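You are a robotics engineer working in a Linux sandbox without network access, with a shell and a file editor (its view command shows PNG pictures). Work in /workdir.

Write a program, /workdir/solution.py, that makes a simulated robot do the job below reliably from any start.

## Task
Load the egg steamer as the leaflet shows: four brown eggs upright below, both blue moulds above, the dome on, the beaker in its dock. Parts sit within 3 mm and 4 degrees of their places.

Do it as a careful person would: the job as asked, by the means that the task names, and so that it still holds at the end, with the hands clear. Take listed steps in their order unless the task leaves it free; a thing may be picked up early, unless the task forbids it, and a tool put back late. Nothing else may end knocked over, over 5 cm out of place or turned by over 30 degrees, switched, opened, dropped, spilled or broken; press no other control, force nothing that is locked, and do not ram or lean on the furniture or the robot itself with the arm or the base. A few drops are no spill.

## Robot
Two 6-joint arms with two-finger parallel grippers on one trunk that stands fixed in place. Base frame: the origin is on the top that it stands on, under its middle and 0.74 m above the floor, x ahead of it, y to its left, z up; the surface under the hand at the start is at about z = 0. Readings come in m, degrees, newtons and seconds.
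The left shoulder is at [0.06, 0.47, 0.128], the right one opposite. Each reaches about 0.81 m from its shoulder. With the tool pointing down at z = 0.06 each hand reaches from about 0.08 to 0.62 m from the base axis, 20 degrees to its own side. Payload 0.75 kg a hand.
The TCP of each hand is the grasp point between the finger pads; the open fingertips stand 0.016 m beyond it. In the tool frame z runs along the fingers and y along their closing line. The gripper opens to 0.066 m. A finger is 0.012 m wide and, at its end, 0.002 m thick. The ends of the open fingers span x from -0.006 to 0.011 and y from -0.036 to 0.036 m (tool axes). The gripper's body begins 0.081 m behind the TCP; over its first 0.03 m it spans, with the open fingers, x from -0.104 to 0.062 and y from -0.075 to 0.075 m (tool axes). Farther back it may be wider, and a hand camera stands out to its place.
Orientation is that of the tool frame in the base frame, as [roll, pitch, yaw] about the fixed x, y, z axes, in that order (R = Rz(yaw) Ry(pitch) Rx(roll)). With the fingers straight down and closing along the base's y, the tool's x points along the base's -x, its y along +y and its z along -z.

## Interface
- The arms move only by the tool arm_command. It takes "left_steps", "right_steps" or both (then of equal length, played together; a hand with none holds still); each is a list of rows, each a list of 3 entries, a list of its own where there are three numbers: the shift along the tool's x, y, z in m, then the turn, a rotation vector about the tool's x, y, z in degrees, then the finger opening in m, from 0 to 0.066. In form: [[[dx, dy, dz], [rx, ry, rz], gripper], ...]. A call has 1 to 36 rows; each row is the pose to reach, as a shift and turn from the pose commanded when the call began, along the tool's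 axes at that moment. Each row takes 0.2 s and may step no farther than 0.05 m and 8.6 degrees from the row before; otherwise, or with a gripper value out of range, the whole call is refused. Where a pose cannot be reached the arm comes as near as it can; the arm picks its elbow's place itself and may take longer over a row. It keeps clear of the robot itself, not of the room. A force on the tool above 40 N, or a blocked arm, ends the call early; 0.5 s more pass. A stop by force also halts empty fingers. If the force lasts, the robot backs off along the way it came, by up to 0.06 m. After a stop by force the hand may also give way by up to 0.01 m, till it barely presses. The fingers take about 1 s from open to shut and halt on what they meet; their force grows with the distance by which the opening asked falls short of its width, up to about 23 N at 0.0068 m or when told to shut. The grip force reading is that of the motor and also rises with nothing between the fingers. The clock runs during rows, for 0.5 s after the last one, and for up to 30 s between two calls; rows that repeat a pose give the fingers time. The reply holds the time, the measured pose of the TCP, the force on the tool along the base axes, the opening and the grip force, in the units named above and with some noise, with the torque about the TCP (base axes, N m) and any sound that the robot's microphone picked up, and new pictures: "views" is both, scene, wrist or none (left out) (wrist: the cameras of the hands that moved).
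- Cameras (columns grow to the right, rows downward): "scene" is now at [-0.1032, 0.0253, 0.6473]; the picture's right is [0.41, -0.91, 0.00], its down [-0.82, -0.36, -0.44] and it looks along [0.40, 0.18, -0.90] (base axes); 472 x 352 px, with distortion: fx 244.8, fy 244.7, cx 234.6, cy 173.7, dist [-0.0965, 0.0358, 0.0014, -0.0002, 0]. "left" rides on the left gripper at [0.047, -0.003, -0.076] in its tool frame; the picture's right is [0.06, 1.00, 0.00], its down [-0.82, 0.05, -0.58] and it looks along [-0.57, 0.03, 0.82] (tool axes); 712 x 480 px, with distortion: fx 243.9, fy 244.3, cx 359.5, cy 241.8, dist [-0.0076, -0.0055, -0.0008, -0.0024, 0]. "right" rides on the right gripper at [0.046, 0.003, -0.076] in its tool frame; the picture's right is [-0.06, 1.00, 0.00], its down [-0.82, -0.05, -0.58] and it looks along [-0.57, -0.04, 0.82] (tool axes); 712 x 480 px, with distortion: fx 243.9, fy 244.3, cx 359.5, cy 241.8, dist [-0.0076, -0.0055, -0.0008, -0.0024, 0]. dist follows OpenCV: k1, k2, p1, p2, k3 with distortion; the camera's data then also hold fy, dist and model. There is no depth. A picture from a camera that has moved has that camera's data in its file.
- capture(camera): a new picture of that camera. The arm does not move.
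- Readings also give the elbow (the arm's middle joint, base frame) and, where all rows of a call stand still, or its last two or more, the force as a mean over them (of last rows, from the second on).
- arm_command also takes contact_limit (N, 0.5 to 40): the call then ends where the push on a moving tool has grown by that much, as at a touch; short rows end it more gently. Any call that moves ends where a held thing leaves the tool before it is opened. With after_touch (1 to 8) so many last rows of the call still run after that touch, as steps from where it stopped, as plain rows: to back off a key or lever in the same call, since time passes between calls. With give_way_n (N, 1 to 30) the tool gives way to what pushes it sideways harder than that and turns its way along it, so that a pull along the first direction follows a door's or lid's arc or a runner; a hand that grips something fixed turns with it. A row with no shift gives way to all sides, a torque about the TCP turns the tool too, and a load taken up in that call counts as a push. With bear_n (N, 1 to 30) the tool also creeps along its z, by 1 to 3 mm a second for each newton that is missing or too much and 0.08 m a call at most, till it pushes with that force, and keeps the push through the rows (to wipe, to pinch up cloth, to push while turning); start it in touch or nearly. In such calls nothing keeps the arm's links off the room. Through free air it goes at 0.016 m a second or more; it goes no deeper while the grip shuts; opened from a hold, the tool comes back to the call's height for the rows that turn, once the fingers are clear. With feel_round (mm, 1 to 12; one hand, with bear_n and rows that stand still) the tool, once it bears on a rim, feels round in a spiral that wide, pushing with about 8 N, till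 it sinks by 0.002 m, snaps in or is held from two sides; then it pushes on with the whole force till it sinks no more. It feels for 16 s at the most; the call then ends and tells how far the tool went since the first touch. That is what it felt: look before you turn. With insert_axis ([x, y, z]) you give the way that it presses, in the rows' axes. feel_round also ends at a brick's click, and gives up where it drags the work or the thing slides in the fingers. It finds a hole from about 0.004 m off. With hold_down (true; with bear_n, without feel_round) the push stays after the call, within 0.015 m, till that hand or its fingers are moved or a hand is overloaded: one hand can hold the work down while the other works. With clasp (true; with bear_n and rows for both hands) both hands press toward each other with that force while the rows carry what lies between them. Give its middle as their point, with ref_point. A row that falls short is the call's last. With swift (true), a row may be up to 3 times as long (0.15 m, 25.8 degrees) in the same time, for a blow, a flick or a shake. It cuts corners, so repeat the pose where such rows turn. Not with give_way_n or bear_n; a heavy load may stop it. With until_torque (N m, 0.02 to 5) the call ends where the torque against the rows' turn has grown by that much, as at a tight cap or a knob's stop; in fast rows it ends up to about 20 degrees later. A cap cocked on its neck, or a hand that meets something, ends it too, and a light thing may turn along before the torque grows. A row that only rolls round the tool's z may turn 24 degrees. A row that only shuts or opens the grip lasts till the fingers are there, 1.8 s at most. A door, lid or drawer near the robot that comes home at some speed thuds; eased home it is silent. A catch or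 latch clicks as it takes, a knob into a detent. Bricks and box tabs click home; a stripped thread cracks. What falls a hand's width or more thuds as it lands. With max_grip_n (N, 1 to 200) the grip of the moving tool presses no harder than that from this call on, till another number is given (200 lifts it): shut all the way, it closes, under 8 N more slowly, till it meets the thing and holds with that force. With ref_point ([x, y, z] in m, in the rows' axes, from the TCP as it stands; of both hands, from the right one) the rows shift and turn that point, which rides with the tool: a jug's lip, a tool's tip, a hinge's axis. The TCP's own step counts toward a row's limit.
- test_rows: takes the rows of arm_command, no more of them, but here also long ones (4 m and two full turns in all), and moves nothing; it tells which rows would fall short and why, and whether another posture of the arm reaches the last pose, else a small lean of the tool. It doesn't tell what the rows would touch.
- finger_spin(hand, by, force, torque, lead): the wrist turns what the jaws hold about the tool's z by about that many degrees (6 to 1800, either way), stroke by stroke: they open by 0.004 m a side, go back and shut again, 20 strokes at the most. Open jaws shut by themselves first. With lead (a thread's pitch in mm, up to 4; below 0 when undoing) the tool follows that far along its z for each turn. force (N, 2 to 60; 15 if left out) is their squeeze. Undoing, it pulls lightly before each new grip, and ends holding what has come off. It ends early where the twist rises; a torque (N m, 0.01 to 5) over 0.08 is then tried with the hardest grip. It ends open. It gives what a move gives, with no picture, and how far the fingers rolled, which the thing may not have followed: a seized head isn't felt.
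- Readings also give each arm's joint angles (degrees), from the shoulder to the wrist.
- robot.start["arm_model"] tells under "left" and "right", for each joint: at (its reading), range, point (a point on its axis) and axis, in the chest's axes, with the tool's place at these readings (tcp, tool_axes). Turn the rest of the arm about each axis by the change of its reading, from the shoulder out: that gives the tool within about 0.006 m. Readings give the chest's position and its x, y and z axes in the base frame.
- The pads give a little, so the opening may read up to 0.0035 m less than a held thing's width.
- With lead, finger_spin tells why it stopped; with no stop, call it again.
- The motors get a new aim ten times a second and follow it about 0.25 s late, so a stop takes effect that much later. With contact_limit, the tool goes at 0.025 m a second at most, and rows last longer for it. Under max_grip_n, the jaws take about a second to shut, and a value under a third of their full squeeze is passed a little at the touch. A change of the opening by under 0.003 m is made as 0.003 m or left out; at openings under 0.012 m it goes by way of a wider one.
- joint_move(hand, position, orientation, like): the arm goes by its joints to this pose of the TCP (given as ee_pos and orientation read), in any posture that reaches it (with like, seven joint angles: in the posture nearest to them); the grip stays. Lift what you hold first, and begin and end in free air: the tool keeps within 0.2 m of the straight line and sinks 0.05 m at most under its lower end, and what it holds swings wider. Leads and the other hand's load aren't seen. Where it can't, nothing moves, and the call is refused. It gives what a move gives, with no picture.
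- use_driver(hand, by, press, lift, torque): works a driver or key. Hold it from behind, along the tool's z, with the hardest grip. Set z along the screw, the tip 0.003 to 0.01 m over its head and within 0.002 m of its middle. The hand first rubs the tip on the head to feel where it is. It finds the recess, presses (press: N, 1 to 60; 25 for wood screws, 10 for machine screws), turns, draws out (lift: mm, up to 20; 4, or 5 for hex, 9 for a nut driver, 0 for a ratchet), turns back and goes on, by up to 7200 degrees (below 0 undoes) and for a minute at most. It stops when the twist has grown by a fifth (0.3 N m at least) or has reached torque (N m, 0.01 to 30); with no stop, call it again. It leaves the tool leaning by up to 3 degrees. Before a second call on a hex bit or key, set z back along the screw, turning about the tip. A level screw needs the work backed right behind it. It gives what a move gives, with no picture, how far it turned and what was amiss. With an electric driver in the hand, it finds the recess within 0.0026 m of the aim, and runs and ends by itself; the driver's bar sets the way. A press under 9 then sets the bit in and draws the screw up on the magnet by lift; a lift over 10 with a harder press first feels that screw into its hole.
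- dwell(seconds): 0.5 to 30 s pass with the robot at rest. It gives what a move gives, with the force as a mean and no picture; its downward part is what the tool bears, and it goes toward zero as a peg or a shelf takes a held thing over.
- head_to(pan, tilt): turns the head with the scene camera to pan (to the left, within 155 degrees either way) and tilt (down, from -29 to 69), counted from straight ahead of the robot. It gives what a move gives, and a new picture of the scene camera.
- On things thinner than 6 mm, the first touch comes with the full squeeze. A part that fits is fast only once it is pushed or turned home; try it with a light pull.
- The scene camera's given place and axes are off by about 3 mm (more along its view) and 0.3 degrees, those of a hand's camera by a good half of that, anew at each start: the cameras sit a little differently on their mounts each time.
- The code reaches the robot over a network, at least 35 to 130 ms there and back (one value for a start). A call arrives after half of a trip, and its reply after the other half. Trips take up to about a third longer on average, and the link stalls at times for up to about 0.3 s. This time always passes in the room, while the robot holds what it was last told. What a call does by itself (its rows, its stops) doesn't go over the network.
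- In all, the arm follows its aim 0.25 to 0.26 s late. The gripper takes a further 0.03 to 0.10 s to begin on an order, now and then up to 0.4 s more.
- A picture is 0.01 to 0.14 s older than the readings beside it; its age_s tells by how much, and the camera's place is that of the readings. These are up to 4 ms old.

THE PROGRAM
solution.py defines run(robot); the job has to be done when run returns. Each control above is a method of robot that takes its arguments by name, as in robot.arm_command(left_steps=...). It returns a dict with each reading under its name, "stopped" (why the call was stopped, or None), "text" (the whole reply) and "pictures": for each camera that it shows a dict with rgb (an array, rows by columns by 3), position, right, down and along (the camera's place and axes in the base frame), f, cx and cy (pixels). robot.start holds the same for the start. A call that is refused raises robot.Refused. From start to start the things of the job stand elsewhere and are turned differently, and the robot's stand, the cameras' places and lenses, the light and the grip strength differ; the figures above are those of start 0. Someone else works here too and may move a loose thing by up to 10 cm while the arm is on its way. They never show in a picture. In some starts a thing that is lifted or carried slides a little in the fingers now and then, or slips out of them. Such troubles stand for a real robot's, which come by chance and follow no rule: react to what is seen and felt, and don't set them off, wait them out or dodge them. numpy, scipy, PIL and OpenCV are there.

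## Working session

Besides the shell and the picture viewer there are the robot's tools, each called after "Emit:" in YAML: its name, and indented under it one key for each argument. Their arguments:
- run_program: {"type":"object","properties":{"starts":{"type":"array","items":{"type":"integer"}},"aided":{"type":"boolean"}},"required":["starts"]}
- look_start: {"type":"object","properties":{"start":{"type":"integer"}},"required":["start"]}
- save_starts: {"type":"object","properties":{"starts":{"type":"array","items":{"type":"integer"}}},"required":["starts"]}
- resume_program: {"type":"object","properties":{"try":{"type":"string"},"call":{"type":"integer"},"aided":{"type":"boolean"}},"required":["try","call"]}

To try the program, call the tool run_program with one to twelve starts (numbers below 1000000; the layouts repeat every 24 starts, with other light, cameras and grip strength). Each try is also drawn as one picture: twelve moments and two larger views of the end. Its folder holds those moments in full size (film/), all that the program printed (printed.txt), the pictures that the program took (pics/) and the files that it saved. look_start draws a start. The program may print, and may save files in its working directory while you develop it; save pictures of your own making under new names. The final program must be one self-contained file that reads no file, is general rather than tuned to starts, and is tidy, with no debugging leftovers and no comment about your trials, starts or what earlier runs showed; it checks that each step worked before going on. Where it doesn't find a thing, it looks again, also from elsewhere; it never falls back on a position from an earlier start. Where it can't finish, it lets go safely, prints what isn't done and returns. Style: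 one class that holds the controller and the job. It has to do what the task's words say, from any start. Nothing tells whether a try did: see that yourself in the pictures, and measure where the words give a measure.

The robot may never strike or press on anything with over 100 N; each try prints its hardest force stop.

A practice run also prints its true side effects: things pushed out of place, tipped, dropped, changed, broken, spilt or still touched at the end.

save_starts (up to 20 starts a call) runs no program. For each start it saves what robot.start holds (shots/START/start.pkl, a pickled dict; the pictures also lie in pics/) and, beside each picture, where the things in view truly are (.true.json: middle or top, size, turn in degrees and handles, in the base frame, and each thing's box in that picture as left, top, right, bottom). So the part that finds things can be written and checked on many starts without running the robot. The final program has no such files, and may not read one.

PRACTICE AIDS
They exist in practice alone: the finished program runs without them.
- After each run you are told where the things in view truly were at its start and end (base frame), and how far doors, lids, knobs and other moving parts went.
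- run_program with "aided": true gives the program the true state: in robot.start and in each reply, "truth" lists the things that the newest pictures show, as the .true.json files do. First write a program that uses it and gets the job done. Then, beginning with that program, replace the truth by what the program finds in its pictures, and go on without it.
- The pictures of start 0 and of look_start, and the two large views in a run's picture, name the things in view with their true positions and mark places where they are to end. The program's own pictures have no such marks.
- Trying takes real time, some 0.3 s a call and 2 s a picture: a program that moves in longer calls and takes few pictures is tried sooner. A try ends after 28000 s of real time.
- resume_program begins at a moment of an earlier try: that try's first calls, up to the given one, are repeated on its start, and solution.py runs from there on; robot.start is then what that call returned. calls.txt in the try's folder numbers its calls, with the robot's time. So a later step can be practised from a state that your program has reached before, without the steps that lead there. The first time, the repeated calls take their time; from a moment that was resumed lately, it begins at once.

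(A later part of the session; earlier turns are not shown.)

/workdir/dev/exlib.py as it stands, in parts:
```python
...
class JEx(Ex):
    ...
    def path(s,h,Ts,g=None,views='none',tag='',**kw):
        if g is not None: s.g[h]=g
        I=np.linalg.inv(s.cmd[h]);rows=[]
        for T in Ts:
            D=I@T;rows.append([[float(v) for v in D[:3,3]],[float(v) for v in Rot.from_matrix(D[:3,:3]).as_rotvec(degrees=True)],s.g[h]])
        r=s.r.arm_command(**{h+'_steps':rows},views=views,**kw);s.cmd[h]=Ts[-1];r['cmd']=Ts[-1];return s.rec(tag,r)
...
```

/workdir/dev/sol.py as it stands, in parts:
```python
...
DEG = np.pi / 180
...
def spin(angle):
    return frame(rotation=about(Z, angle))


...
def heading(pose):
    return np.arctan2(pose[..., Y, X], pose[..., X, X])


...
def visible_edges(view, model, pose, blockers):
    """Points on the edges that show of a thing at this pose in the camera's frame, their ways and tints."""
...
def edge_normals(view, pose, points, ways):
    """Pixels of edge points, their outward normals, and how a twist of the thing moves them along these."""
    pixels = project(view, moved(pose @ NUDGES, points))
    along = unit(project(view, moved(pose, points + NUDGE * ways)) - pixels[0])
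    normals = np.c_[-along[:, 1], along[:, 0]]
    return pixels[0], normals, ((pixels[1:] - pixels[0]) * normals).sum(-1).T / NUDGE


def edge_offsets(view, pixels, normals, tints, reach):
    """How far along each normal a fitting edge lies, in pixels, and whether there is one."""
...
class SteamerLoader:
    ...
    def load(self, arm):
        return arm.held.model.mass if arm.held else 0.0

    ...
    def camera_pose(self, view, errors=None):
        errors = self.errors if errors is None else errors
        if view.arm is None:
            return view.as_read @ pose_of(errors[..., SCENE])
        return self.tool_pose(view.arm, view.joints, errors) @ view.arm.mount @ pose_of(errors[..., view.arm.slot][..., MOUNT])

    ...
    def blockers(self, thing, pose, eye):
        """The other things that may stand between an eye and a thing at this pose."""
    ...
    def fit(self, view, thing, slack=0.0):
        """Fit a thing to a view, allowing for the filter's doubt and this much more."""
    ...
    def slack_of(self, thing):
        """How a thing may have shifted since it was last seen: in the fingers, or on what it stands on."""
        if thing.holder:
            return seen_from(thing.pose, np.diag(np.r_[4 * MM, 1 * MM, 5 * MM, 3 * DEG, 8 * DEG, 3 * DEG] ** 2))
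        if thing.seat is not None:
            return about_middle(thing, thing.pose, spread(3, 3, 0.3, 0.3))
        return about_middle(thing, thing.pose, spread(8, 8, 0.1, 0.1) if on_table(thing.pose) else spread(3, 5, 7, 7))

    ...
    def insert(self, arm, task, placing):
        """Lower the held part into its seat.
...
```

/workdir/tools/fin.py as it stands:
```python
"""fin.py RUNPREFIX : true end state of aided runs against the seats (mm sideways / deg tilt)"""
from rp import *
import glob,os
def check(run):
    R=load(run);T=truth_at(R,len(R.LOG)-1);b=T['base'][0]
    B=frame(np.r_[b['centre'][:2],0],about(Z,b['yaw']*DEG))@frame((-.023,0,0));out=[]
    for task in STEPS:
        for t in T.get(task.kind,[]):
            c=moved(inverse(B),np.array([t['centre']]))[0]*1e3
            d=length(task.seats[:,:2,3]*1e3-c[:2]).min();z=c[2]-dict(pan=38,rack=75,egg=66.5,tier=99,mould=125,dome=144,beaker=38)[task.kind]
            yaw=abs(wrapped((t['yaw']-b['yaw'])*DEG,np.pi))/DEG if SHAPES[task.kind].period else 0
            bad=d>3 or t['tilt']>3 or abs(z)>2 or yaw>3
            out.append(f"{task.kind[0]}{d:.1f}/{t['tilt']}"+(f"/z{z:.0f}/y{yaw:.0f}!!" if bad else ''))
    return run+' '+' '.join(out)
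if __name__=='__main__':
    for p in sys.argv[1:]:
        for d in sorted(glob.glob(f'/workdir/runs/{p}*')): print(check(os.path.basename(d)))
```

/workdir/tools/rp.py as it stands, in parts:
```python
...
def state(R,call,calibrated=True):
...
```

Emit:
run_program:
  starts: [33,24,25,29,30,32,34,35,37,38]
  aided: true

```text
start 33: the program ran to its end; ended at 418 s after 272 calls; force stops 0; side effects: none; picture: runs/030_start33/film.png
truly, at the start (base frame, m): egg steamer base middle [0.389, 0.19, 0.031], turned -84.0 degrees; water pan middle [0.264, 0.383, 0.01], turned -92.0 degrees; egg rack middle [0.422, 0.414, 0.025], turned -94.0 degrees; brown egg middle [0.129, 0.123, 0.028], turned 7.0 degrees; brown egg middle [0.079, 0.056, 0.028], turned -110.0 degrees; brown egg middle [0.223, -0.044, 0.031], turned -80.0 degrees; brown egg middle [0.14, -0.122, 0.028], turned 5.0 degrees; upper tier middle [0.415, -0.011, 0.045], turned -88.0 degrees; blue egg bite mould middle [0.105, 0.261, 0.015], turned -93.0 degrees; blue egg bite mould middle [0.233, 0.24, 0.015], turned -130.0 degrees; steamer dome middle [0.249, 0.55, 0.034], turned 154.0 degrees; water beaker middle [0.245, 0.112, 0.03], turned 52.0 degrees; waffle iron base middle [0.382, -0.54, 0.045], turned -90.0 degrees; upper waffle plate middle [0.44, -0.355, 0.023], turned -90.0 degrees; lower waffle plate middle [0.305, -0.355, 0.006], turned -90.0 degrees; leaflet middle [0.619, -0.51, 0.133], turned -90.0 degrees
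truly, at the end (base frame, m): egg steamer base middle [0.389, 0.19, 0.031], turned -84.0 degrees; egg rack middle [0.387, 0.211, 0.075], turned -84.0 degrees; brown egg middle [0.42, 0.18, 0.067], turned 45.0 degrees; brown egg middle [0.353, 0.242, 0.066], turned -132.0 degrees; brown egg middle [0.36, 0.174, 0.066], turned 73.0 degrees; upper tier middle [0.387, 0.212, 0.099], turned -84.0 degrees; blue egg bite mould middle [0.391, 0.176, 0.125], turned -64.0 degrees; blue egg bite mould middle [0.383, 0.248, 0.125], turned -128.0 degrees; steamer dome middle [0.387, 0.212, 0.144], turned 96.0 degrees; water beaker middle [0.398, 0.11, 0.038], turned 5.0 degrees; clamp knob middle [0.21, -0.45, 0.011], turned -90.0 degrees; pin cap middle [0.205, -0.39, 0.009], turned -90.0 degrees; waffle iron base middle [0.382, -0.54, 0.045], turned -90.0 degrees; lower waffle plate middle [0.305, -0.355, 0.006], turned -90.0 degrees; lamp cap middle [0.205, -0.33, 0.008], turned -90.0 degrees; drip tray middle [0.267, -0.69, 0.01], turned -90.0 degrees
The steamer is loaded.
cpu 49.785002169 calls 273 pictures 99

start 24: the program ran to its end; ended at 514 s after 343 calls; force stops 0; side effects: none; picture: runs/030_start24/film.png
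truly, at the start (base frame, m): egg steamer base middle [0.367, 0.244, 0.031], turned -92.0 degrees; water pan middle [0.265, 0.435, 0.01], turned -90.0 degrees; egg rack middle [0.506, 0.58, 0.025], turned -165.0 degrees; brown egg middle [0.096, 0.021, 0.028], turned 125.0 degrees; brown egg middle [0.107, 0.098, 0.028], turned -41.0 degrees; brown egg middle [0.153, -0.089, 0.028], turned 26.0 degrees; brown egg middle [0.299, 0.011, 0.031], turned -90.0 degrees; upper tier middle [0.419, 0.047, 0.045], turned -86.0 degrees; blue egg bite mould middle [0.24, 0.165, 0.015], turned 22.0 degrees; blue egg bite mould middle [0.167, 0.287, 0.015], turned -49.0 degrees; steamer dome middle [0.266, 0.608, 0.034], turned 87.0 degrees; water beaker middle [0.128, 0.204, 0.03], turned 128.0 degrees; waffle iron base middle [0.382, -0.49, 0.045], turned -90.0 degrees; leaflet middle [0.619, -0.46, 0.133], turned -90.0 degrees; upper waffle plate middle [0.44, -0.305, 0.023], turned -90.0 degrees; lower waffle plate middle [0.305, -0.305, 0.006], turned -90.0 degrees
truly, at the end (base frame, m): egg steamer base middle [0.367, 0.244, 0.031], turned -92.0 degrees; egg rack middle [0.368, 0.267, 0.075], turned 88.0 degrees; brown egg middle [0.337, 0.234, 0.066], turned 20.0 degrees; brown egg middle [0.339, 0.301, 0.066], turned 20.0 degrees; brown egg middle [0.397, 0.232, 0.066], turned 66.0 degrees; upper tier middle [0.368, 0.267, 0.099], turned -92.0 degrees; blue egg bite mould middle [0.367, 0.23, 0.125], turned 71.0 degrees; blue egg bite mould middle [0.37, 0.303, 0.125], turned -74.0 degrees; steamer dome middle [0.369, 0.267, 0.144], turned 88.0 degrees; water beaker middle [0.364, 0.164, 0.038], turned 121.0 degrees; clamp knob middle [0.21, -0.4, 0.011], turned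 -90.0 degrees; waffle iron base middle [0.382, -0.49, 0.045], turned -90.0 degrees; pin cap middle [0.205, -0.34, 0.009], turned -90.0 degrees; drip tray middle [0.267, -0.64, 0.01], turned -90.0 degrees; lower waffle plate middle [0.305, -0.305, 0.006], turned -90.0 degrees; lamp cap middle [0.205, -0.28, 0.008], turned -90.0 degrees
Trouble: the base isn't where it was
Trouble: the egg doesn't sit well
Trouble: the mould isn't where it was
The steamer is loaded.
cpu 64.70864461400001 calls 344 pictures 128

start 25: the program ran to its end; ended at 457 s after 301 calls; force stops 0; side effects: none; picture: runs/030_start25/film.png
truly, at the start (base frame, m): egg steamer base middle [0.383, 0.24, 0.031], turned -81.0 degrees; water pan middle [0.242, 0.437, 0.01], turned -90.0 degrees; egg rack middle [0.428, 0.455, 0.025], turned -89.0 degrees; brown egg middle [0.162, 0.128, 0.028], turned -5.0 degrees; brown egg middle [0.284, 0.037, 0.031], turned -96.0 degrees; brown egg middle [0.209, -0.024, 0.031], turned -96.0 degrees; brown egg middle [0.106, 0.195, 0.028], turned -160.0 degrees; upper tier middle [0.428, 0.01, 0.045], turned -87.0 degrees; blue egg bite mould middle [0.223, 0.304, 0.015], turned 164.0 degrees; blue egg bite mould middle [0.11, 0.315, 0.015], turned 89.0 degrees; steamer dome middle [0.241, 0.602, 0.034], turned 6.0 degrees; water beaker middle [0.255, 0.171, 0.03], turned 167.0 degrees; waffle iron base middle [0.382, -0.49, 0.045], turned -90.0 degrees; leaflet middle [0.619, -0.46, 0.133], turned -90.0 degrees; upper waffle plate middle [0.44, -0.305, 0.023], turned -90.0 degrees; lower waffle plate middle [0.305, -0.305, 0.006], turned -90.0 degrees
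truly, at the end (base frame, m): egg steamer base middle [0.383, 0.24, 0.031], turned -81.0 degrees; egg rack middle [0.381, 0.262, 0.075], turned -81.0 degrees; brown egg middle [0.416, 0.233, 0.066], turned 32.0 degrees; brown egg middle [0.357, 0.224, 0.066], turned -14.0 degrees; brown egg middle [0.346, 0.291, 0.066], turned -122.0 degrees; upper tier middle [0.38, 0.261, 0.099], turned -81.0 degrees; blue egg bite mould middle [0.374, 0.297, 0.125], turned 163.0 degrees; blue egg bite mould middle [0.386, 0.227, 0.125], turned 114.0 degrees; steamer dome middle [0.381, 0.261, 0.144], turned -81.0 degrees; water beaker middle [0.395, 0.16, 0.038], turned 140.0 degrees; clamp knob middle [0.21, -0.4, 0.011], turned -90.0 degrees; waffle iron base middle [0.382, -0.49, 0.045], turned -90.0 degrees; pin cap middle [0.205, -0.34, 0.009], turned -90.0 degrees; lower waffle plate middle [0.305, -0.305, 0.006], turned -90.0 degrees; drip tray middle [0.267, -0.64, 0.01], turned -90.0 degrees; lamp cap middle [0.205, -0.28, 0.008], turned -90.0 degrees
Trouble: the pan isn't where it was
The steamer is loaded.
cpu 56.0979946 calls 302 pictures 113

start 29: the program ran to its end; ended at 407 s after 279 calls; force stops 0; side effects: none; picture: runs/030_start29/film.png
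truly, at the start (base frame, m): egg steamer base middle [0.349, 0.238, 0.031], turned -88.0 degrees; water pan middle [0.254, 0.446, 0.01], turned 72.0 degrees; egg rack middle [0.419, 0.447, 0.025], turned -90.0 degrees; brown egg middle [0.223, 0.183, 0.028], turned -158.0 degrees; brown egg middle [0.149, -0.049, 0.028], turned -29.0 degrees; brown egg middle [0.231, 0.011, 0.031], turned -90.0 degrees; brown egg middle [0.299, 0.011, 0.031], turned -90.0 degrees; upper tier middle [0.546, 0.046, 0.045], turned -84.0 degrees; blue egg bite mould middle [0.103, 0.261, 0.015], turned 178.0 degrees; blue egg bite mould middle [0.213, 0.264, 0.015], turned -14.0 degrees; steamer dome middle [0.295, 0.61, 0.034], turned 4.0 degrees; water beaker middle [0.151, 0.072, 0.03], turned 164.0 degrees; waffle iron base middle [0.382, -0.49, 0.045], turned -90.0 degrees; leaflet middle [0.619, -0.46, 0.133], turned -90.0 degrees; upper waffle plate middle [0.44, -0.305, 0.023], turned -90.0 degrees; lower waffle plate middle [0.305, -0.305, 0.006], turned -90.0 degrees
truly, at the end (base frame, m): egg steamer base middle [0.349, 0.238, 0.031], turned -88.0 degrees; water pan middle [0.347, 0.262, 0.038], turned 93.0 degrees; egg rack middle [0.347, 0.26, 0.075], turned -88.0 degrees; brown egg middle [0.379, 0.227, 0.067], turned -161.0 degrees; brown egg middle [0.316, 0.293, 0.067], turned 10.0 degrees; brown egg middle [0.319, 0.225, 0.067], turned -13.0 degrees; upper tier middle [0.348, 0.261, 0.099], turned -87.0 degrees; blue egg bite mould middle [0.35, 0.225, 0.125], turned -163.0 degrees; blue egg bite mould middle [0.346, 0.297, 0.125], turned -34.0 degrees; steamer dome middle [0.348, 0.26, 0.144], turned -87.0 degrees; water beaker middle [0.352, 0.158, 0.038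], turned 83.0 degrees; clamp knob middle [0.21, -0.4, 0.011], turned -90.0 degrees; waffle iron base middle [0.382, -0.49, 0.045], turned -90.0 degrees; pin cap middle [0.205, -0.34, 0.009], turned -90.0 degrees; drip tray middle [0.267, -0.64, 0.01], turned -90.0 degrees; lower waffle plate middle [0.305, -0.305, 0.006], turned -90.0 degrees
Trouble: the beaker isn't where it was
The steamer is loaded.
cpu 54.747987572999996 calls 280 pictures 103

start 30: the program ran to its end; ended at 554 s after 327 calls; force stops 0; side effects: none; picture: runs/030_start30/film.png
truly, at the start (base frame, m): egg steamer base middle [0.355, 0.152, 0.031], turned -90.0 degrees; water pan middle [0.192, 0.33, 0.01], turned -84.0 degrees; egg rack middle [0.404, 0.348, 0.025], turned -87.0 degrees; brown egg middle [0.046, -0.098, 0.028], turned 109.0 degrees; brown egg middle [0.286, -0.007, 0.031], turned -94.0 degrees; brown egg middle [0.118, -0.018, 0.028], turned 14.0 degrees; brown egg middle [0.281, -0.075, 0.031], turned -94.0 degrees; upper tier middle [0.433, -0.087, 0.045], turned -92.0 degrees; blue egg bite mould middle [0.138, 0.182, 0.015], turned 46.0 degrees; blue egg bite mould middle [0.221, 0.152, 0.015], turned -162.0 degrees; steamer dome middle [0.35, 0.506, 0.034], turned 89.0 degrees; water beaker middle [0.238, 0.073, 0.03], turned 81.0 degrees; wooden egg holder middle [0.25, -0.038, 0.01], turned -94.0 degrees; waffle iron top middle [0.344, -0.24, 0.012], turned -90.0 degrees; leaflet middle [0.616, 0.145, 0.133], turned -91.0 degrees; lamp cap middle [0.205, -0.38, 0.008], turned -90.0 degrees
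truly, at the end (base frame, m): egg steamer base middle [0.355, 0.152, 0.031], turned -90.0 degrees; egg rack middle [0.356, 0.173, 0.075], turned -90.0 degrees; brown egg middle [0.326, 0.208, 0.067], turned -171.0 degrees; brown egg middle [0.325, 0.14, 0.066], turned -23.0 degrees; upper tier middle [0.356, 0.173, 0.099], turned -90.0 degrees; blue egg bite mould middle [0.355, 0.138, 0.125], turned 69.0 degrees; blue egg bite mould middle [0.356, 0.209, 0.125], turned 172.0 degrees; steamer dome middle [0.355, 0.174, 0.144], turned 90.0 degrees; water beaker middle [0.355, 0.071, 0.038], turned 80.0 degrees; clamp knob middle [0.21, -0.5, 0.011], turned -90.0 degrees; pin cap middle [0.205, -0.44, 0.009], turned -90.0 degrees; lower waffle plate middle [0.305, -0.405, 0.006], turned -90.0 degrees; lamp cap middle [0.205, -0.38, 0.008], turned -90.0 degrees; waffle iron base middle [0.382, -0.59, 0.045], turned -90.0 degrees; upper waffle plate middle [0.44, -0.405, 0.023], turned -90.0 degrees; waffle iron top middle [0.344, -0.24, 0.012], turned -90.0 degrees
Trouble: the fingers shut to 0.0000 m on the pan
Trouble: the egg isn't where it was
Trouble: the egg doesn't sit well
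The steamer is loaded.
cpu 70.885555903 calls 328 pictures 118

start 32: the program ran to its end; ended at 408 s after 291 calls; force stops 0; side effects: none; picture: runs/030_start32/film.png
truly, at the start (base frame, m): egg steamer base middle [0.349, 0.232, 0.031], turned -93.0 degrees; water pan middle [0.223, 0.439, 0.01], turned 93.0 degrees; egg rack middle [0.42, 0.44, 0.025], turned -90.0 degrees; brown egg middle [0.228, 0.19, 0.028], turned 94.0 degrees; brown egg middle [0.299, 0.079, 0.031], turned -90.0 degrees; brown egg middle [0.06, 0.123, 0.028], turned 8.0 degrees; brown egg middle [0.138, 0.064, 0.028], turned -22.0 degrees; upper tier middle [0.431, 0.029, 0.045], turned -89.0 degrees; blue egg bite mould middle [0.199, 0.267, 0.015], turned 5.0 degrees; blue egg bite mould middle [0.143, -0.03, 0.015], turned -171.0 degrees; steamer dome middle [0.357, 0.616, 0.034], turned 143.0 degrees; water beaker middle [0.123, 0.184, 0.03], turned -59.0 degrees; waffle iron base middle [0.382, -0.49, 0.045], turned -90.0 degrees; leaflet middle [0.619, -0.46, 0.133], turned -90.0 degrees; upper waffle plate middle [0.44, -0.305, 0.023], turned -90.0 degrees; lower waffle plate middle [0.305, -0.305, 0.006], turned -90.0 degrees
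truly, at the end (base frame, m): egg steamer base middle [0.349, 0.232, 0.031], turned -93.0 degrees; egg rack middle [0.352, 0.254, 0.075], turned -93.0 degrees; brown egg middle [0.32, 0.222, 0.066], turned -26.0 degrees; brown egg middle [0.38, 0.219, 0.067], turned 13.0 degrees; brown egg middle [0.323, 0.29, 0.066], turned 19.0 degrees; upper tier middle [0.352, 0.254, 0.099], turned -93.0 degrees; blue egg bite mould middle [0.353, 0.291, 0.125], turned 11.0 degrees; blue egg bite mould middle [0.349, 0.219, 0.125], turned -160.0 degrees; steamer dome middle [0.353, 0.254, 0.144], turned 87.0 degrees; water beaker middle [0.345, 0.151, 0.038], turned -69.0 degrees; clamp knob middle [0.21, -0.4, 0.011], turned -90.0 degrees; waffle iron base middle [0.382, -0.49, 0.045], turned -90.0 degrees; pin cap middle [0.205, -0.34, 0.009], turned -90.0 degrees; lower waffle plate middle [0.305, -0.305, 0.006], turned -90.0 degrees; drip tray middle [0.267, -0.64, 0.01], turned -90.0 degrees; lamp cap middle [0.205, -0.28, 0.008], turned -90.0 degrees
Trouble: the rack isn't where it was
Trouble: the egg doesn't sit well
The steamer is loaded.
cpu 53.674812996 calls 292 pictures 108

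start 34: the program ran to its end; ended at 405 s after 263 calls; force stops 0; side effects: none; picture: runs/030_start34/film.png
truly, at the start (base frame, m): egg steamer base middle [0.368, 0.238, 0.031], turned -96.0 degrees; water pan middle [0.265, 0.435, 0.01], turned -90.0 degrees; egg rack middle [0.42, 0.44, 0.025], turned -90.0 degrees; brown egg middle [0.221, 0.262, 0.028], turned -22.0 degrees; brown egg middle [0.115, 0.207, 0.028], turned 154.0 degrees; brown egg middle [0.231, 0.011, 0.031], turned -90.0 degrees; brown egg middle [0.299, 0.011, 0.031], turned -90.0 degrees; upper tier middle [0.415, 0.024, 0.045], turned -98.0 degrees; blue egg bite mould middle [0.135, 0.126, 0.015], turned 63.0 degrees; blue egg bite mould middle [0.112, -0.021, 0.015], turned -37.0 degrees; steamer dome middle [0.299, 0.615, 0.034], turned 43.0 degrees; water beaker middle [0.16, 0.382, 0.03], turned 92.0 degrees; waffle iron base middle [0.382, -0.49, 0.045], turned -90.0 degrees; leaflet middle [0.619, -0.46, 0.133], turned -90.0 degrees; upper waffle plate middle [0.44, -0.305, 0.023], turned -90.0 degrees; clamp knob middle [0.21, -0.4, 0.011], turned -90.0 degrees
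truly, at the end (base frame, m): egg steamer base middle [0.368, 0.238, 0.031], turned -96.0 degrees; egg rack middle [0.37, 0.26, 0.075], turned -96.0 degrees; brown egg middle [0.343, 0.297, 0.067], turned 10.0 degrees; brown egg middle [0.396, 0.223, 0.066], turned -163.0 degrees; brown egg middle [0.336, 0.229, 0.067], turned -58.0 degrees; upper tier middle [0.371, 0.26, 0.099], turned -95.0 degrees; blue egg bite mould middle [0.367, 0.225, 0.125], turned 73.0 degrees; blue egg bite mould middle [0.374, 0.296, 0.125], turned -50.0 degrees; steamer dome middle [0.371, 0.26, 0.144], turned -95.0 degrees; water beaker middle [0.36, 0.158, 0.038], turned 65.0 degrees; clamp knob middle [0.21, -0.4, 0.011], turned -90.0 degrees; waffle iron base middle [0.382, -0.49, 0.045], turned -90.0 degrees; pin cap middle [0.205, -0.34, 0.009], turned -90.0 degrees; drip tray middle [0.267, -0.64, 0.01], turned -90.0 degrees; lower waffle plate middle [0.305, -0.305, 0.006], turned -90.0 degrees; lamp cap middle [0.205, -0.28, 0.008], turned -90.0 degrees
The steamer is loaded.
cpu 49.855811568 calls 264 pictures 97

start 35: the program ran to its end; ended at 497 s after 319 calls; force stops 0; side effects: none; picture: runs/030_start35/film.png
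truly, at the start (base frame, m): egg steamer base middle [0.391, 0.229, 0.031], turned -86.0 degrees; water pan middle [0.272, 0.435, 0.01], turned -93.0 degrees; egg rack middle [0.42, 0.44, 0.025], turned -90.0 degrees; brown egg middle [0.243, 0.252, 0.028], turned 115.0 degrees; brown egg middle [0.116, 0.073, 0.028], turned 52.0 degrees; brown egg middle [0.243, -0.01, 0.031], turned -87.0 degrees; brown egg middle [0.203, -0.104, 0.028], turned 5.0 degrees; upper tier middle [0.43, 0.03, 0.045], turned -90.0 degrees; blue egg bite mould middle [0.124, 0.356, 0.015], turned 118.0 degrees; blue egg bite mould middle [0.138, 0.253, 0.015], turned -44.0 degrees; steamer dome middle [0.335, 0.616, 0.034], turned -146.0 degrees; water beaker middle [0.223, 0.174, 0.03], turned -23.0 degrees; waffle iron base middle [0.382, -0.49, 0.045], turned -90.0 degrees; leaflet middle [0.619, -0.46, 0.133], turned -90.0 degrees; upper waffle plate middle [0.44, -0.305, 0.023], turned -90.0 degrees; lower waffle plate middle [0.305, -0.305, 0.006], turned -90.0 degrees
truly, at the end (base frame, m): egg steamer base middle [0.391, 0.229, 0.031], turned -86.0 degrees; egg rack middle [0.39, 0.251, 0.075], turned -86.0 degrees; brown egg middle [0.422, 0.219, 0.066], turned 139.0 degrees; brown egg middle [0.358, 0.283, 0.066], turned 94.0 degrees; brown egg middle [0.418, 0.287, 0.066], turned 4.0 degrees; brown egg middle [0.362, 0.215, 0.067], turned 77.0 degrees; upper tier middle [0.389, 0.251, 0.099], turned -86.0 degrees; blue egg bite mould middle [0.386, 0.287, 0.125], turned 108.0 degrees; blue egg bite mould middle [0.391, 0.215, 0.125], turned -16.0 degrees; steamer dome middle [0.39, 0.25, 0.144], turned 94.0 degrees; water beaker middle [0.383, 0.356, 0.03], turned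 -36.0 degrees; clamp knob middle [0.21, -0.4, 0.011], turned -90.0 degrees; waffle iron base middle [0.382, -0.49, 0.045], turned -90.0 degrees; pin cap middle [0.205, -0.34, 0.009], turned -90.0 degrees; drip tray middle [0.267, -0.64, 0.01], turned -90.0 degrees; lower waffle plate middle [0.305, -0.305, 0.006], turned -90.0 degrees
Trouble: the left arm was stopped: stopped in row 6 (left hand): the held thing left the tool; the commanded pose is now the measured one
Trouble: the rack isn't where it was
Trouble: the left arm was stopped: stopped in row 4 (left hand): the held thing left the tool; the commanded pose is now the measured one
Trouble: the mould doesn't sit well
The steamer is loaded.
cpu 71.083004601 calls 320 pictures 119

start 37: the program ran to its end; ended at 450 s after 292 calls; force stops 0; side effects: none; picture: runs/030_start37/film.png
truly, at the start (base frame, m): egg steamer base middle [0.384, 0.135, 0.031], turned -90.0 degrees; water pan middle [0.28, 0.34, 0.01], turned -91.0 degrees; egg rack middle [0.427, 0.327, 0.025], turned -92.0 degrees; brown egg middle [0.16, 0.138, 0.028], turned 56.0 degrees; brown egg middle [0.091, 0.13, 0.028], turned 174.0 degrees; brown egg middle [0.154, 0.215, 0.028], turned -139.0 degrees; brown egg middle [0.138, -0.091, 0.028], turned 19.0 degrees; upper tier middle [0.416, -0.072, 0.045], turned -99.0 degrees; blue egg bite mould middle [0.229, 0.212, 0.015], turned -89.0 degrees; blue egg bite mould middle [0.241, 0.118, 0.015], turned -92.0 degrees; steamer dome middle [0.383, 0.517, 0.034], turned -44.0 degrees; water beaker middle [0.237, 0.052, 0.03], turned -109.0 degrees; wooden egg holder middle [0.265, -0.055, 0.01], turned -90.0 degrees; waffle iron top middle [0.344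, -0.24, 0.012], turned -90.0 degrees; leaflet middle [0.613, 0.165, 0.133], turned -88.0 degrees; lamp cap middle [0.205, -0.38, 0.008], turned -90.0 degrees
truly, at the end (base frame, m): egg steamer base middle [0.384, 0.135, 0.031], turned -90.0 degrees; egg rack middle [0.384, 0.157, 0.075], turned -91.0 degrees; brown egg middle [0.355, 0.192, 0.067], turned 56.0 degrees; brown egg middle [0.354, 0.124, 0.067], turned 94.0 degrees; upper tier middle [0.385, 0.158, 0.099], turned -90.0 degrees; blue egg bite mould middle [0.384, 0.122, 0.125], turned -50.0 degrees; blue egg bite mould middle [0.385, 0.193, 0.125], turned -99.0 degrees; steamer dome middle [0.384, 0.157, 0.144], turned -90.0 degrees; water beaker middle [0.384, 0.055, 0.038], turned -108.0 degrees; clamp knob middle [0.21, -0.5, 0.011], turned -90.0 degrees; pin cap middle [0.205, -0.44, 0.009], turned -90.0 degrees; lamp cap middle [0.205, -0.38, 0.008], turned -90.0 degrees; lower waffle plate middle [0.305, -0.405, 0.006], turned -90.0 degrees; waffle iron base middle [0.382, -0.59, 0.045], turned -90.0 degrees; upper waffle plate middle [0.44, -0.405, 0.023], turned -90.0 degrees; waffle iron top middle [0.344, -0.24, 0.012], turned -90.0 degrees
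Trouble: the egg doesn't sit well
The steamer is loaded.
cpu 54.823583750999994 calls 293 pictures 109

start 38: the program ran to its end; ended at 414 s after 279 calls; force stops 0; side effects: none; picture: runs/030_start38/film.png
truly, at the start (base frame, m): egg steamer base middle [0.379, 0.23, 0.031], turned -93.0 degrees; water pan middle [0.259, 0.434, 0.01], turned -103.0 degrees; egg rack middle [0.416, 0.444, 0.025], turned -88.0 degrees; brown egg middle [0.128, 0.307, 0.028], turned -29.0 degrees; brown egg middle [0.165, 0.126, 0.028], turned 6.0 degrees; brown egg middle [0.259, 0.252, 0.028], turned 95.0 degrees; brown egg middle [0.079, 0.106, 0.028], turned 23.0 degrees; upper tier middle [0.409, 0.03, 0.045], turned -92.0 degrees; blue egg bite mould middle [0.23, 0.315, 0.015], turned -90.0 degrees; blue egg bite mould middle [0.194, -0.1, 0.015], turned 8.0 degrees; steamer dome middle [0.295, 0.623, 0.034], turned 89.0 degrees; water beaker middle [0.235, 0.163, 0.03], turned -97.0 degrees; waffle iron base middle [0.382, -0.49, 0.045], turned -90.0 degrees; leaflet middle [0.619, -0.46, 0.133], turned -90.0 degrees; upper waffle plate middle [0.44, -0.305, 0.023], turned -90.0 degrees; lower waffle plate middle [0.305, -0.305, 0.006], turned -90.0 degrees
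truly, at the end (base frame, m): egg steamer base middle [0.379, 0.23, 0.031], turned -93.0 degrees; egg rack middle [0.381, 0.252, 0.075], turned -93.0 degrees; brown egg middle [0.412, 0.284, 0.066], turned 67.0 degrees; brown egg middle [0.349, 0.219, 0.066], turned 110.0 degrees; brown egg middle [0.352, 0.287, 0.067], turned 81.0 degrees; upper tier middle [0.38, 0.252, 0.099], turned -92.0 degrees; blue egg bite mould middle [0.379, 0.216, 0.125], turned -110.0 degrees; blue egg bite mould middle [0.382, 0.288, 0.125], turned 30.0 degrees; steamer dome middle [0.381, 0.251, 0.144], turned 88.0 degrees; water beaker middle [0.386, 0.354, 0.03], turned -106.0 degrees; clamp knob middle [0.21, -0.4, 0.011], turned -90.0 degrees; waffle iron base middle [0.382, -0.49, 0.045], turned -90.0 degrees; pin cap middle [0.205, -0.34, 0.009], turned -90.0 degrees; drip tray middle [0.267, -0.64, 0.01], turned -90.0 degrees; lower waffle plate middle [0.305, -0.305, 0.006], turned -90.0 degrees; lamp cap middle [0.205, -0.28, 0.008], turned -90.0 degrees
Trouble: the base isn't where it was
The steamer is loaded.
cpu 56.868272114999996 calls 280 pictures 103
```

```bash
cd /workdir; python3 tools/fin.py 030; for r in 35 38; do echo; grep -n "search . base\|see . base\|TROUBLE\|PUT" runs/030_start$r/trace.txt | sed 's/  */ /g' | cut -c1-130 | head -24; done
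```

```text
030_start24 p1.6/0 r0.2/0 e1.4/2 e0.4/0 e0.4/3 e1.0/2 t0.2/0 m1.1/0 m0.9/0 d1.2/0 b0.6/0
030_start25 p1.6/0 r1.8/0 e1.7/6/z-0/y0!! e1.8/2 e2.0/2 e1.6/0 t1.8/0 m1.0/0 m1.3/0 d2.3/0 b0.7/0
030_start29 p1.6/0 r1.6/0 e1.4/1 e1.4/0 e1.0/0 e1.1/1 t0.2/0 m0.9/0 m0.5/0 d1.0/0 b0.6/0
030_start30 p2.8/0 r2.2/0 e1.0/2 e2.2/0 e1.4/1 e2.2/1 t2.2/0 m2.2/0 m1.0/0 d1.0/0 b0.4/0
030_start32 p2.1/0 r2.0/0 e1.7/2 e1.1/0 e1.1/1 e1.6/0 t2.0/0 m0.7/0 m0.9/0 d3.0/0 b0.6/0
030_start33 p1.9/0 r1.9/0 e2.2/0 e1.9/0 e1.6/1 e1.8/2 t1.0/0 m0.7/0 m1.2/0 d1.0/0 b0.6/0
030_start34 p0.4/0 r1.0/0 e1.4/0 e1.0/0 e1.6/1 e1.2/0 t1.1/0 m0.4/0 m0.7/0 d1.1/0 b0.5/0
030_start35 p0.4/0 r1.1/0 e1.2/0 e0.9/1 e1.2/0 e1.4/0 t1.0/0 m1.4/0 m1.2/0 d2.0/0 b207.9/0/z-8/y0!!
030_start37 p1.0/0 r1.0/0 e1.0/1 e1.0/2 e1.4/2 e0.0/1 t1.0/0 m1.4/0 m0.0/0 d1.0/0 b0.6/0
030_start38 p1.5/0 r1.3/0 e1.4/2 e1.7/1 e1.5/1 e1.6/0 t1.0/0 m1.2/0 m0.9/0 d2.1/0 b204.8/0/z-8/y0!!

5:[4 t7] search S base True [393. 256.5 0. ] -86 [0.65, 0.5, 0.45]
20:[6 t18] see l base True n374 m0.72 s2 [-10.9 12. -0. 0.8 2.3 1.8] 
22:[8 t23] see l base True n401 m0.81 s1 [ 1.2 -0.5 0.2 0. 0.2 -0. ] 
24:[10 t30] see l base True n386 m0.65 s1 [-0.6 -1.6 0.5 -0.1 0.3 0.1] 
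34:[18 t40] PUT left pan 0 0.015 0 effort 2.13 joints [-25.2 7.3 112.7 0.4 60.2 -30.1]
36:[20 t44] see l base True n164 m0.65 s1 [-0.2 0.3 -0.2 -0.2 0. 0. ] 
38:[22 t46] see l base False n75 m0.37 s2 n75 m0.36 s2 [-0. -0.3 -0.5 -0.2 0.3 0.1] 
41:[24 t48] see l base True n159 m0.65 s0 [ 0. -0.3 0.1 -0.1 0.1 0. ] 
43:[26 t49] see l base False n86 m0.37 s3 n86 m0.38 s2 [ 0.1 0.3 -0.5 -0.3 0.2 -0. ] 
50:[31 t54] see l base True n85 m0.45 s6 n86 m0.54 s6 [-0.4 0.3 -0.3 -0.2 0.7 0.1] 
56:[35 t59] see l base True n355 m0.66 s1 [-0. -0.2 -0.3 0.1 -0.2 -0. ] 
61:[38 t63] see l base True n98 m0.41 s4 [-0.8 -0. -1.2 -0.2 0.3 0. ] 
64:[40 t65] see l base False n72 m0.29 s3 [ 1.4 0.4 0.9 0.1 -0.2 0.1] 
70:[44 t70] see l base False n51 m0.22 s6 [ 0. -1.2 0.9 -0.3 0.1 -0.2] 
72:[44 t70] PUT left rack 0 0.0 0 effort 0.02 joints [-32.7 10.9 101.7 -0.2 67.7 -22.4]
74:[45 t73] TROUBLE the left arm was stopped: stopped in row 6 (left hand): the held thing left the tool; the commanded pose is no
79:[49 t78] see l base True n97 m0.41 s5 [-1.1 0.8 -1.8 -0. 0.1 -0. ] 
81:[49 t78] TROUBLE the rack isn't where it was
85:[52 t82] see l base False n55 m0.25 s1 [-0.3 0.4 0.2 -0.1 -0.2 0. ] 
88:[54 t84] see l base None n15 m0.19 s1 [-0.5 -0.4 0.3 -0.1 -0.1 -0. ] 
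95:[58 t90] PUT left rack 0 0.0 0 effort 0.14 joints [-32.4 10.9 101.8 -0.7 67.3 -37.3]
98:[60 t94] see l base True n112 m0.69 s1 [-0.7 -0.6 0.5 -0.1 -0. -0.1] 
100:[62 t96] see l base False n31 m0.16 s3 n31 m0.15 s3 [ 0.3 -0.8 1. 0.1 -0.4 0.9] 
104:[64 t98] see l base True n112 m0.72 s1 [ 0. 0.2 0.6 0. -0.2 -0. ] 

6:[5 t7] search S base True [381.2 258.2 0. ] -17 [0.35, 0.22, 0.21]
21:[7 t18] see l base False n347 m0.37 s7 n353 m0.36 s3 [ 4.9 -0.8 1.5 -1.5 -0.4 15.7] 
22:[7 t18] TROUBLE the base isn't where it was
23:[8 t18] search S base True [383.2 258.6 0. ] -93 [0.47, 0.47, 0.36]
26:[10 t23] see l base True n362 m0.68 s1 [-5.4 7.2 -1.6 1.2 0.3 1.3] 
28:[12 t28] see l base True n415 m0.80 s0 [-0.4 -0.8 0.1 -0. 0.3 -0. ] 
30:[14 t34] see l base True n381 m0.64 s2 [-1.8 -0.3 1. -0.1 0.5 0. ] 
34:[18 t39] see l base False n33 m0.30 s1 [ 0.1 0.6 -0.5 -0. -0.1 -0.1] 
42:[23 t44] PUT left pan 0 0.015 0 effort 1.81 joints [-40.3 18.1 96.4 0.2 65. -38.5]
44:[25 t47] see l base True n254 m0.69 s1 [-0.4 -0.1 -0.4 -0.1 0.3 0. ] 
46:[27 t50] see l base True n106 m0.53 s1 n109 m0.54 s1 [ 2.9 -1.8 0.6 0. -0.1 -0. ] 
54:[33 t55] see l base True n100 m0.55 s14 n106 m0.63 s1 [ 0.1 0.1 0.5 0. -0.1 -0.1] 
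60:[37 t60] see l base True n341 m0.61 s1 [-0.3 0.1 -0.5 0. -0. 0.1] 
65:[40 t63] see l base False n106 m0.27 s2 [ 0.1 0.3 0. 0.2 -0.1 0.3] 
68:[42 t65] see l base False n74 m0.28 s3 [-0.8 -0.3 0.2 -0.2 0.5 -0.1] 
74:[46 t70] see l base False n71 m0.27 s5 [ 0.5 0.9 1. -0.3 0.3 -0.3] 
76:[46 t70] PUT left rack 0 0.0 0 effort 0.01 joints [-33.3 10.1 102.4 0. 67.6 -16. ]
79:[48 t74] see l base True n124 m0.73 s1 [-0. -0.6 -0.4 -0.1 0. 0.1] 
81:[50 t75] see l base False n42 m0.26 s1 n56 m0.35 s3 [-11.8 -4.1 0.3 0.1 0. 0.2] 
85:[52 t77] see l base True n126 m0.74 s1 [-0. -0.2 -0.5 0. -0.1 0.1] 
87:[54 t79] see l base False n48 m0.31 s2 n80 m0.28 s6 [-19.1 -3.7 0.1 -0.1 -0.2 0. ] 
95:[60 t84] see l base True n148 m0.64 s1 [ 0.3 0.1 -0.4 0.1 0.1 -0. ] 
101:[64 t90] see l base True n240 m0.74 s1 [-0.3 0.2 -0.4 0.1 0. -0.1] 
114:[73 t103] PUT left egg 3 0.0 0 effort 0.59 joints [-31.6 5. 114. 0.4 61.6 0.3]
```

```bash
cd /workdir; cat tools/rp.py; cat > /tmp/s21.py <<'E'
import sys; sys.path.insert(0,'/workdir/tools')
from rp import *
for run in ('030_start35','030_start38'):
    R=load(run);last=None
    for e in R.EV:
        if e['ev']=='fit' and e['kind']=='base':
            h=round(heading(e['place'])/DEG/10)
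            if h!=last: print(run,e['call'],e['arm'],np.round(e['place'][:3,3]*1e3),round(heading(e['place'])/DEG),e['fit'].count,round(e['fit'].match,2))
            last=h
E
python3 /tmp/s21.py; ls runs/030_start35/pics | head -8
```

```text
"""replay helper: job, view at a call of an aided run, things at true poses"""
from ev import *
class Bot:
    Refused=Exception
    def __init__(s,R):
        s.start=dict(R.LOG[0][2]); s.start['pictures']={c:{**p,'rgb':cv2.imread(f'{R.d}/pics/000_{c}.png')[:,:,::-1].copy()} for c,p in s.start['pictures'].items()}
    def capture(s,camera): return s.reply
def truth_at(R,call):
    T={}
    for n,kw,r in R.LOG[:call+1]:
        ts=[t for t in r.get('truth') or [] if t['name'] in KIND]
        for t in ts:
            k=KIND[t['name']];L=T.setdefault(k,[]);c=np.array(t['centre'])
            d=[length(np.array(o['centre'])-c) if not any(o is u for u in ts) else 9 for o in L]
            if len(L)<SOUGHT[k][0] and (not d or min(d)>.02): L.append(t)
            elif min(d)<9: L[int(np.argmin(d))]=t
    return T
def state(R,call,calibrated=True):
    bot=Bot(R);j=SteamerLoader(bot)
    for n,kw,r in R.LOG[1:call+1]: j.note(r)
    ev=[e for e in R.EV if e['ev']=='fit' and e['call']<=call]
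    if calibrated and ev: j.errors=ev[-1]['errors'].copy(); j.doubt[:42,:42]*=0.02
    n,kw,r=R.LOG[call];cam,p=next(iter(r['pictures'].items()))
    bot.reply={'pictures':{cam:{**p,'rgb':cv2.imread(R.pic[call])[:,:,::-1].copy()}}}
    v=j.look({'left':j.arms[0],'right':j.arms[1],'scene':None}[cam])
    for k,L in truth_at(R,call).items():
        for th,t in zip([x for x in j.things if x.kind==k],L):
            j.assume(th,true_things([t])[0][1],spread(1,1));th.true=t;th.fresh=False
    return j,v
030_start35 6 left [393. 256.   0.] 94 374 0.72
030_start35 8 left [389. 257.  -0.] 95 401 0.81
030_start35 20 left [389. 259.  -0.] 95 164 0.65
030_start35 35 left [389. 259.  -0.] 95 355 0.66
030_start35 47 None [390. 257.  -0.] 95 212 0.74
030_start35 64 left [390. 257.  -0.] 95 112 0.72
030_start35 76 None [390. 257.  -0.] 95 201 0.68
030_start35 305 left [390. 260.  -0.] 95 103 0.46
030_start38 10 left [383. 259.   0.] 87 362 0.68
000_left.json
000_left.png
000_right.json
000_right.png
000_scene.json
000_scene.png
005_scene.json
005_scene.png
```

```bash
cd /workdir; cat > /tmp/s22.py <<'E'
import sys; sys.path.insert(0,'/workdir/tools')
from rp import *
ims=[]
for run,c in (('030_start35',6),('030_start38',10)):
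    R=load(run);j,v=state(R,c);b=j.base;P=b.pose
    for q in (0,180):
        b.pose=P@spin(q*DEG);f=j.fit(v,b,j.slack_of(b));print(run,q,f.count,round(f.match,2),round(f.count*(f.match-.4)))
        cam=j.camera_pose(v);pts,w,t=visible_edges(v,b.model,f.pose,j.blockers(b,b.pose,cam[:3,3]))
        im=cv2.imread(R.pic[c]);px,nm,_=edge_normals(v,f.pose,pts,w);off,fo=edge_offsets(v,px,nm,t,1.5)
        for p,o,k in zip(px,off,fo): cv2.circle(im,tuple(np.int32(p+.5)),1,(0,200,0) if k and abs(o)<.7 else (0,0,255),-1)
        ims.append(im[20:420,90:640])
cv2.imwrite('/workdir/v/p.png',np.vstack([np.hstack(ims[:2]),np.hstack(ims[2:])]))
E
python3 /tmp/s22.py
```

```text
030_start35 0 378 0.79 146
030_start35 180 374 0.72 120
030_start38 0 375 0.74 128
030_start38 180 362 0.69 103
```

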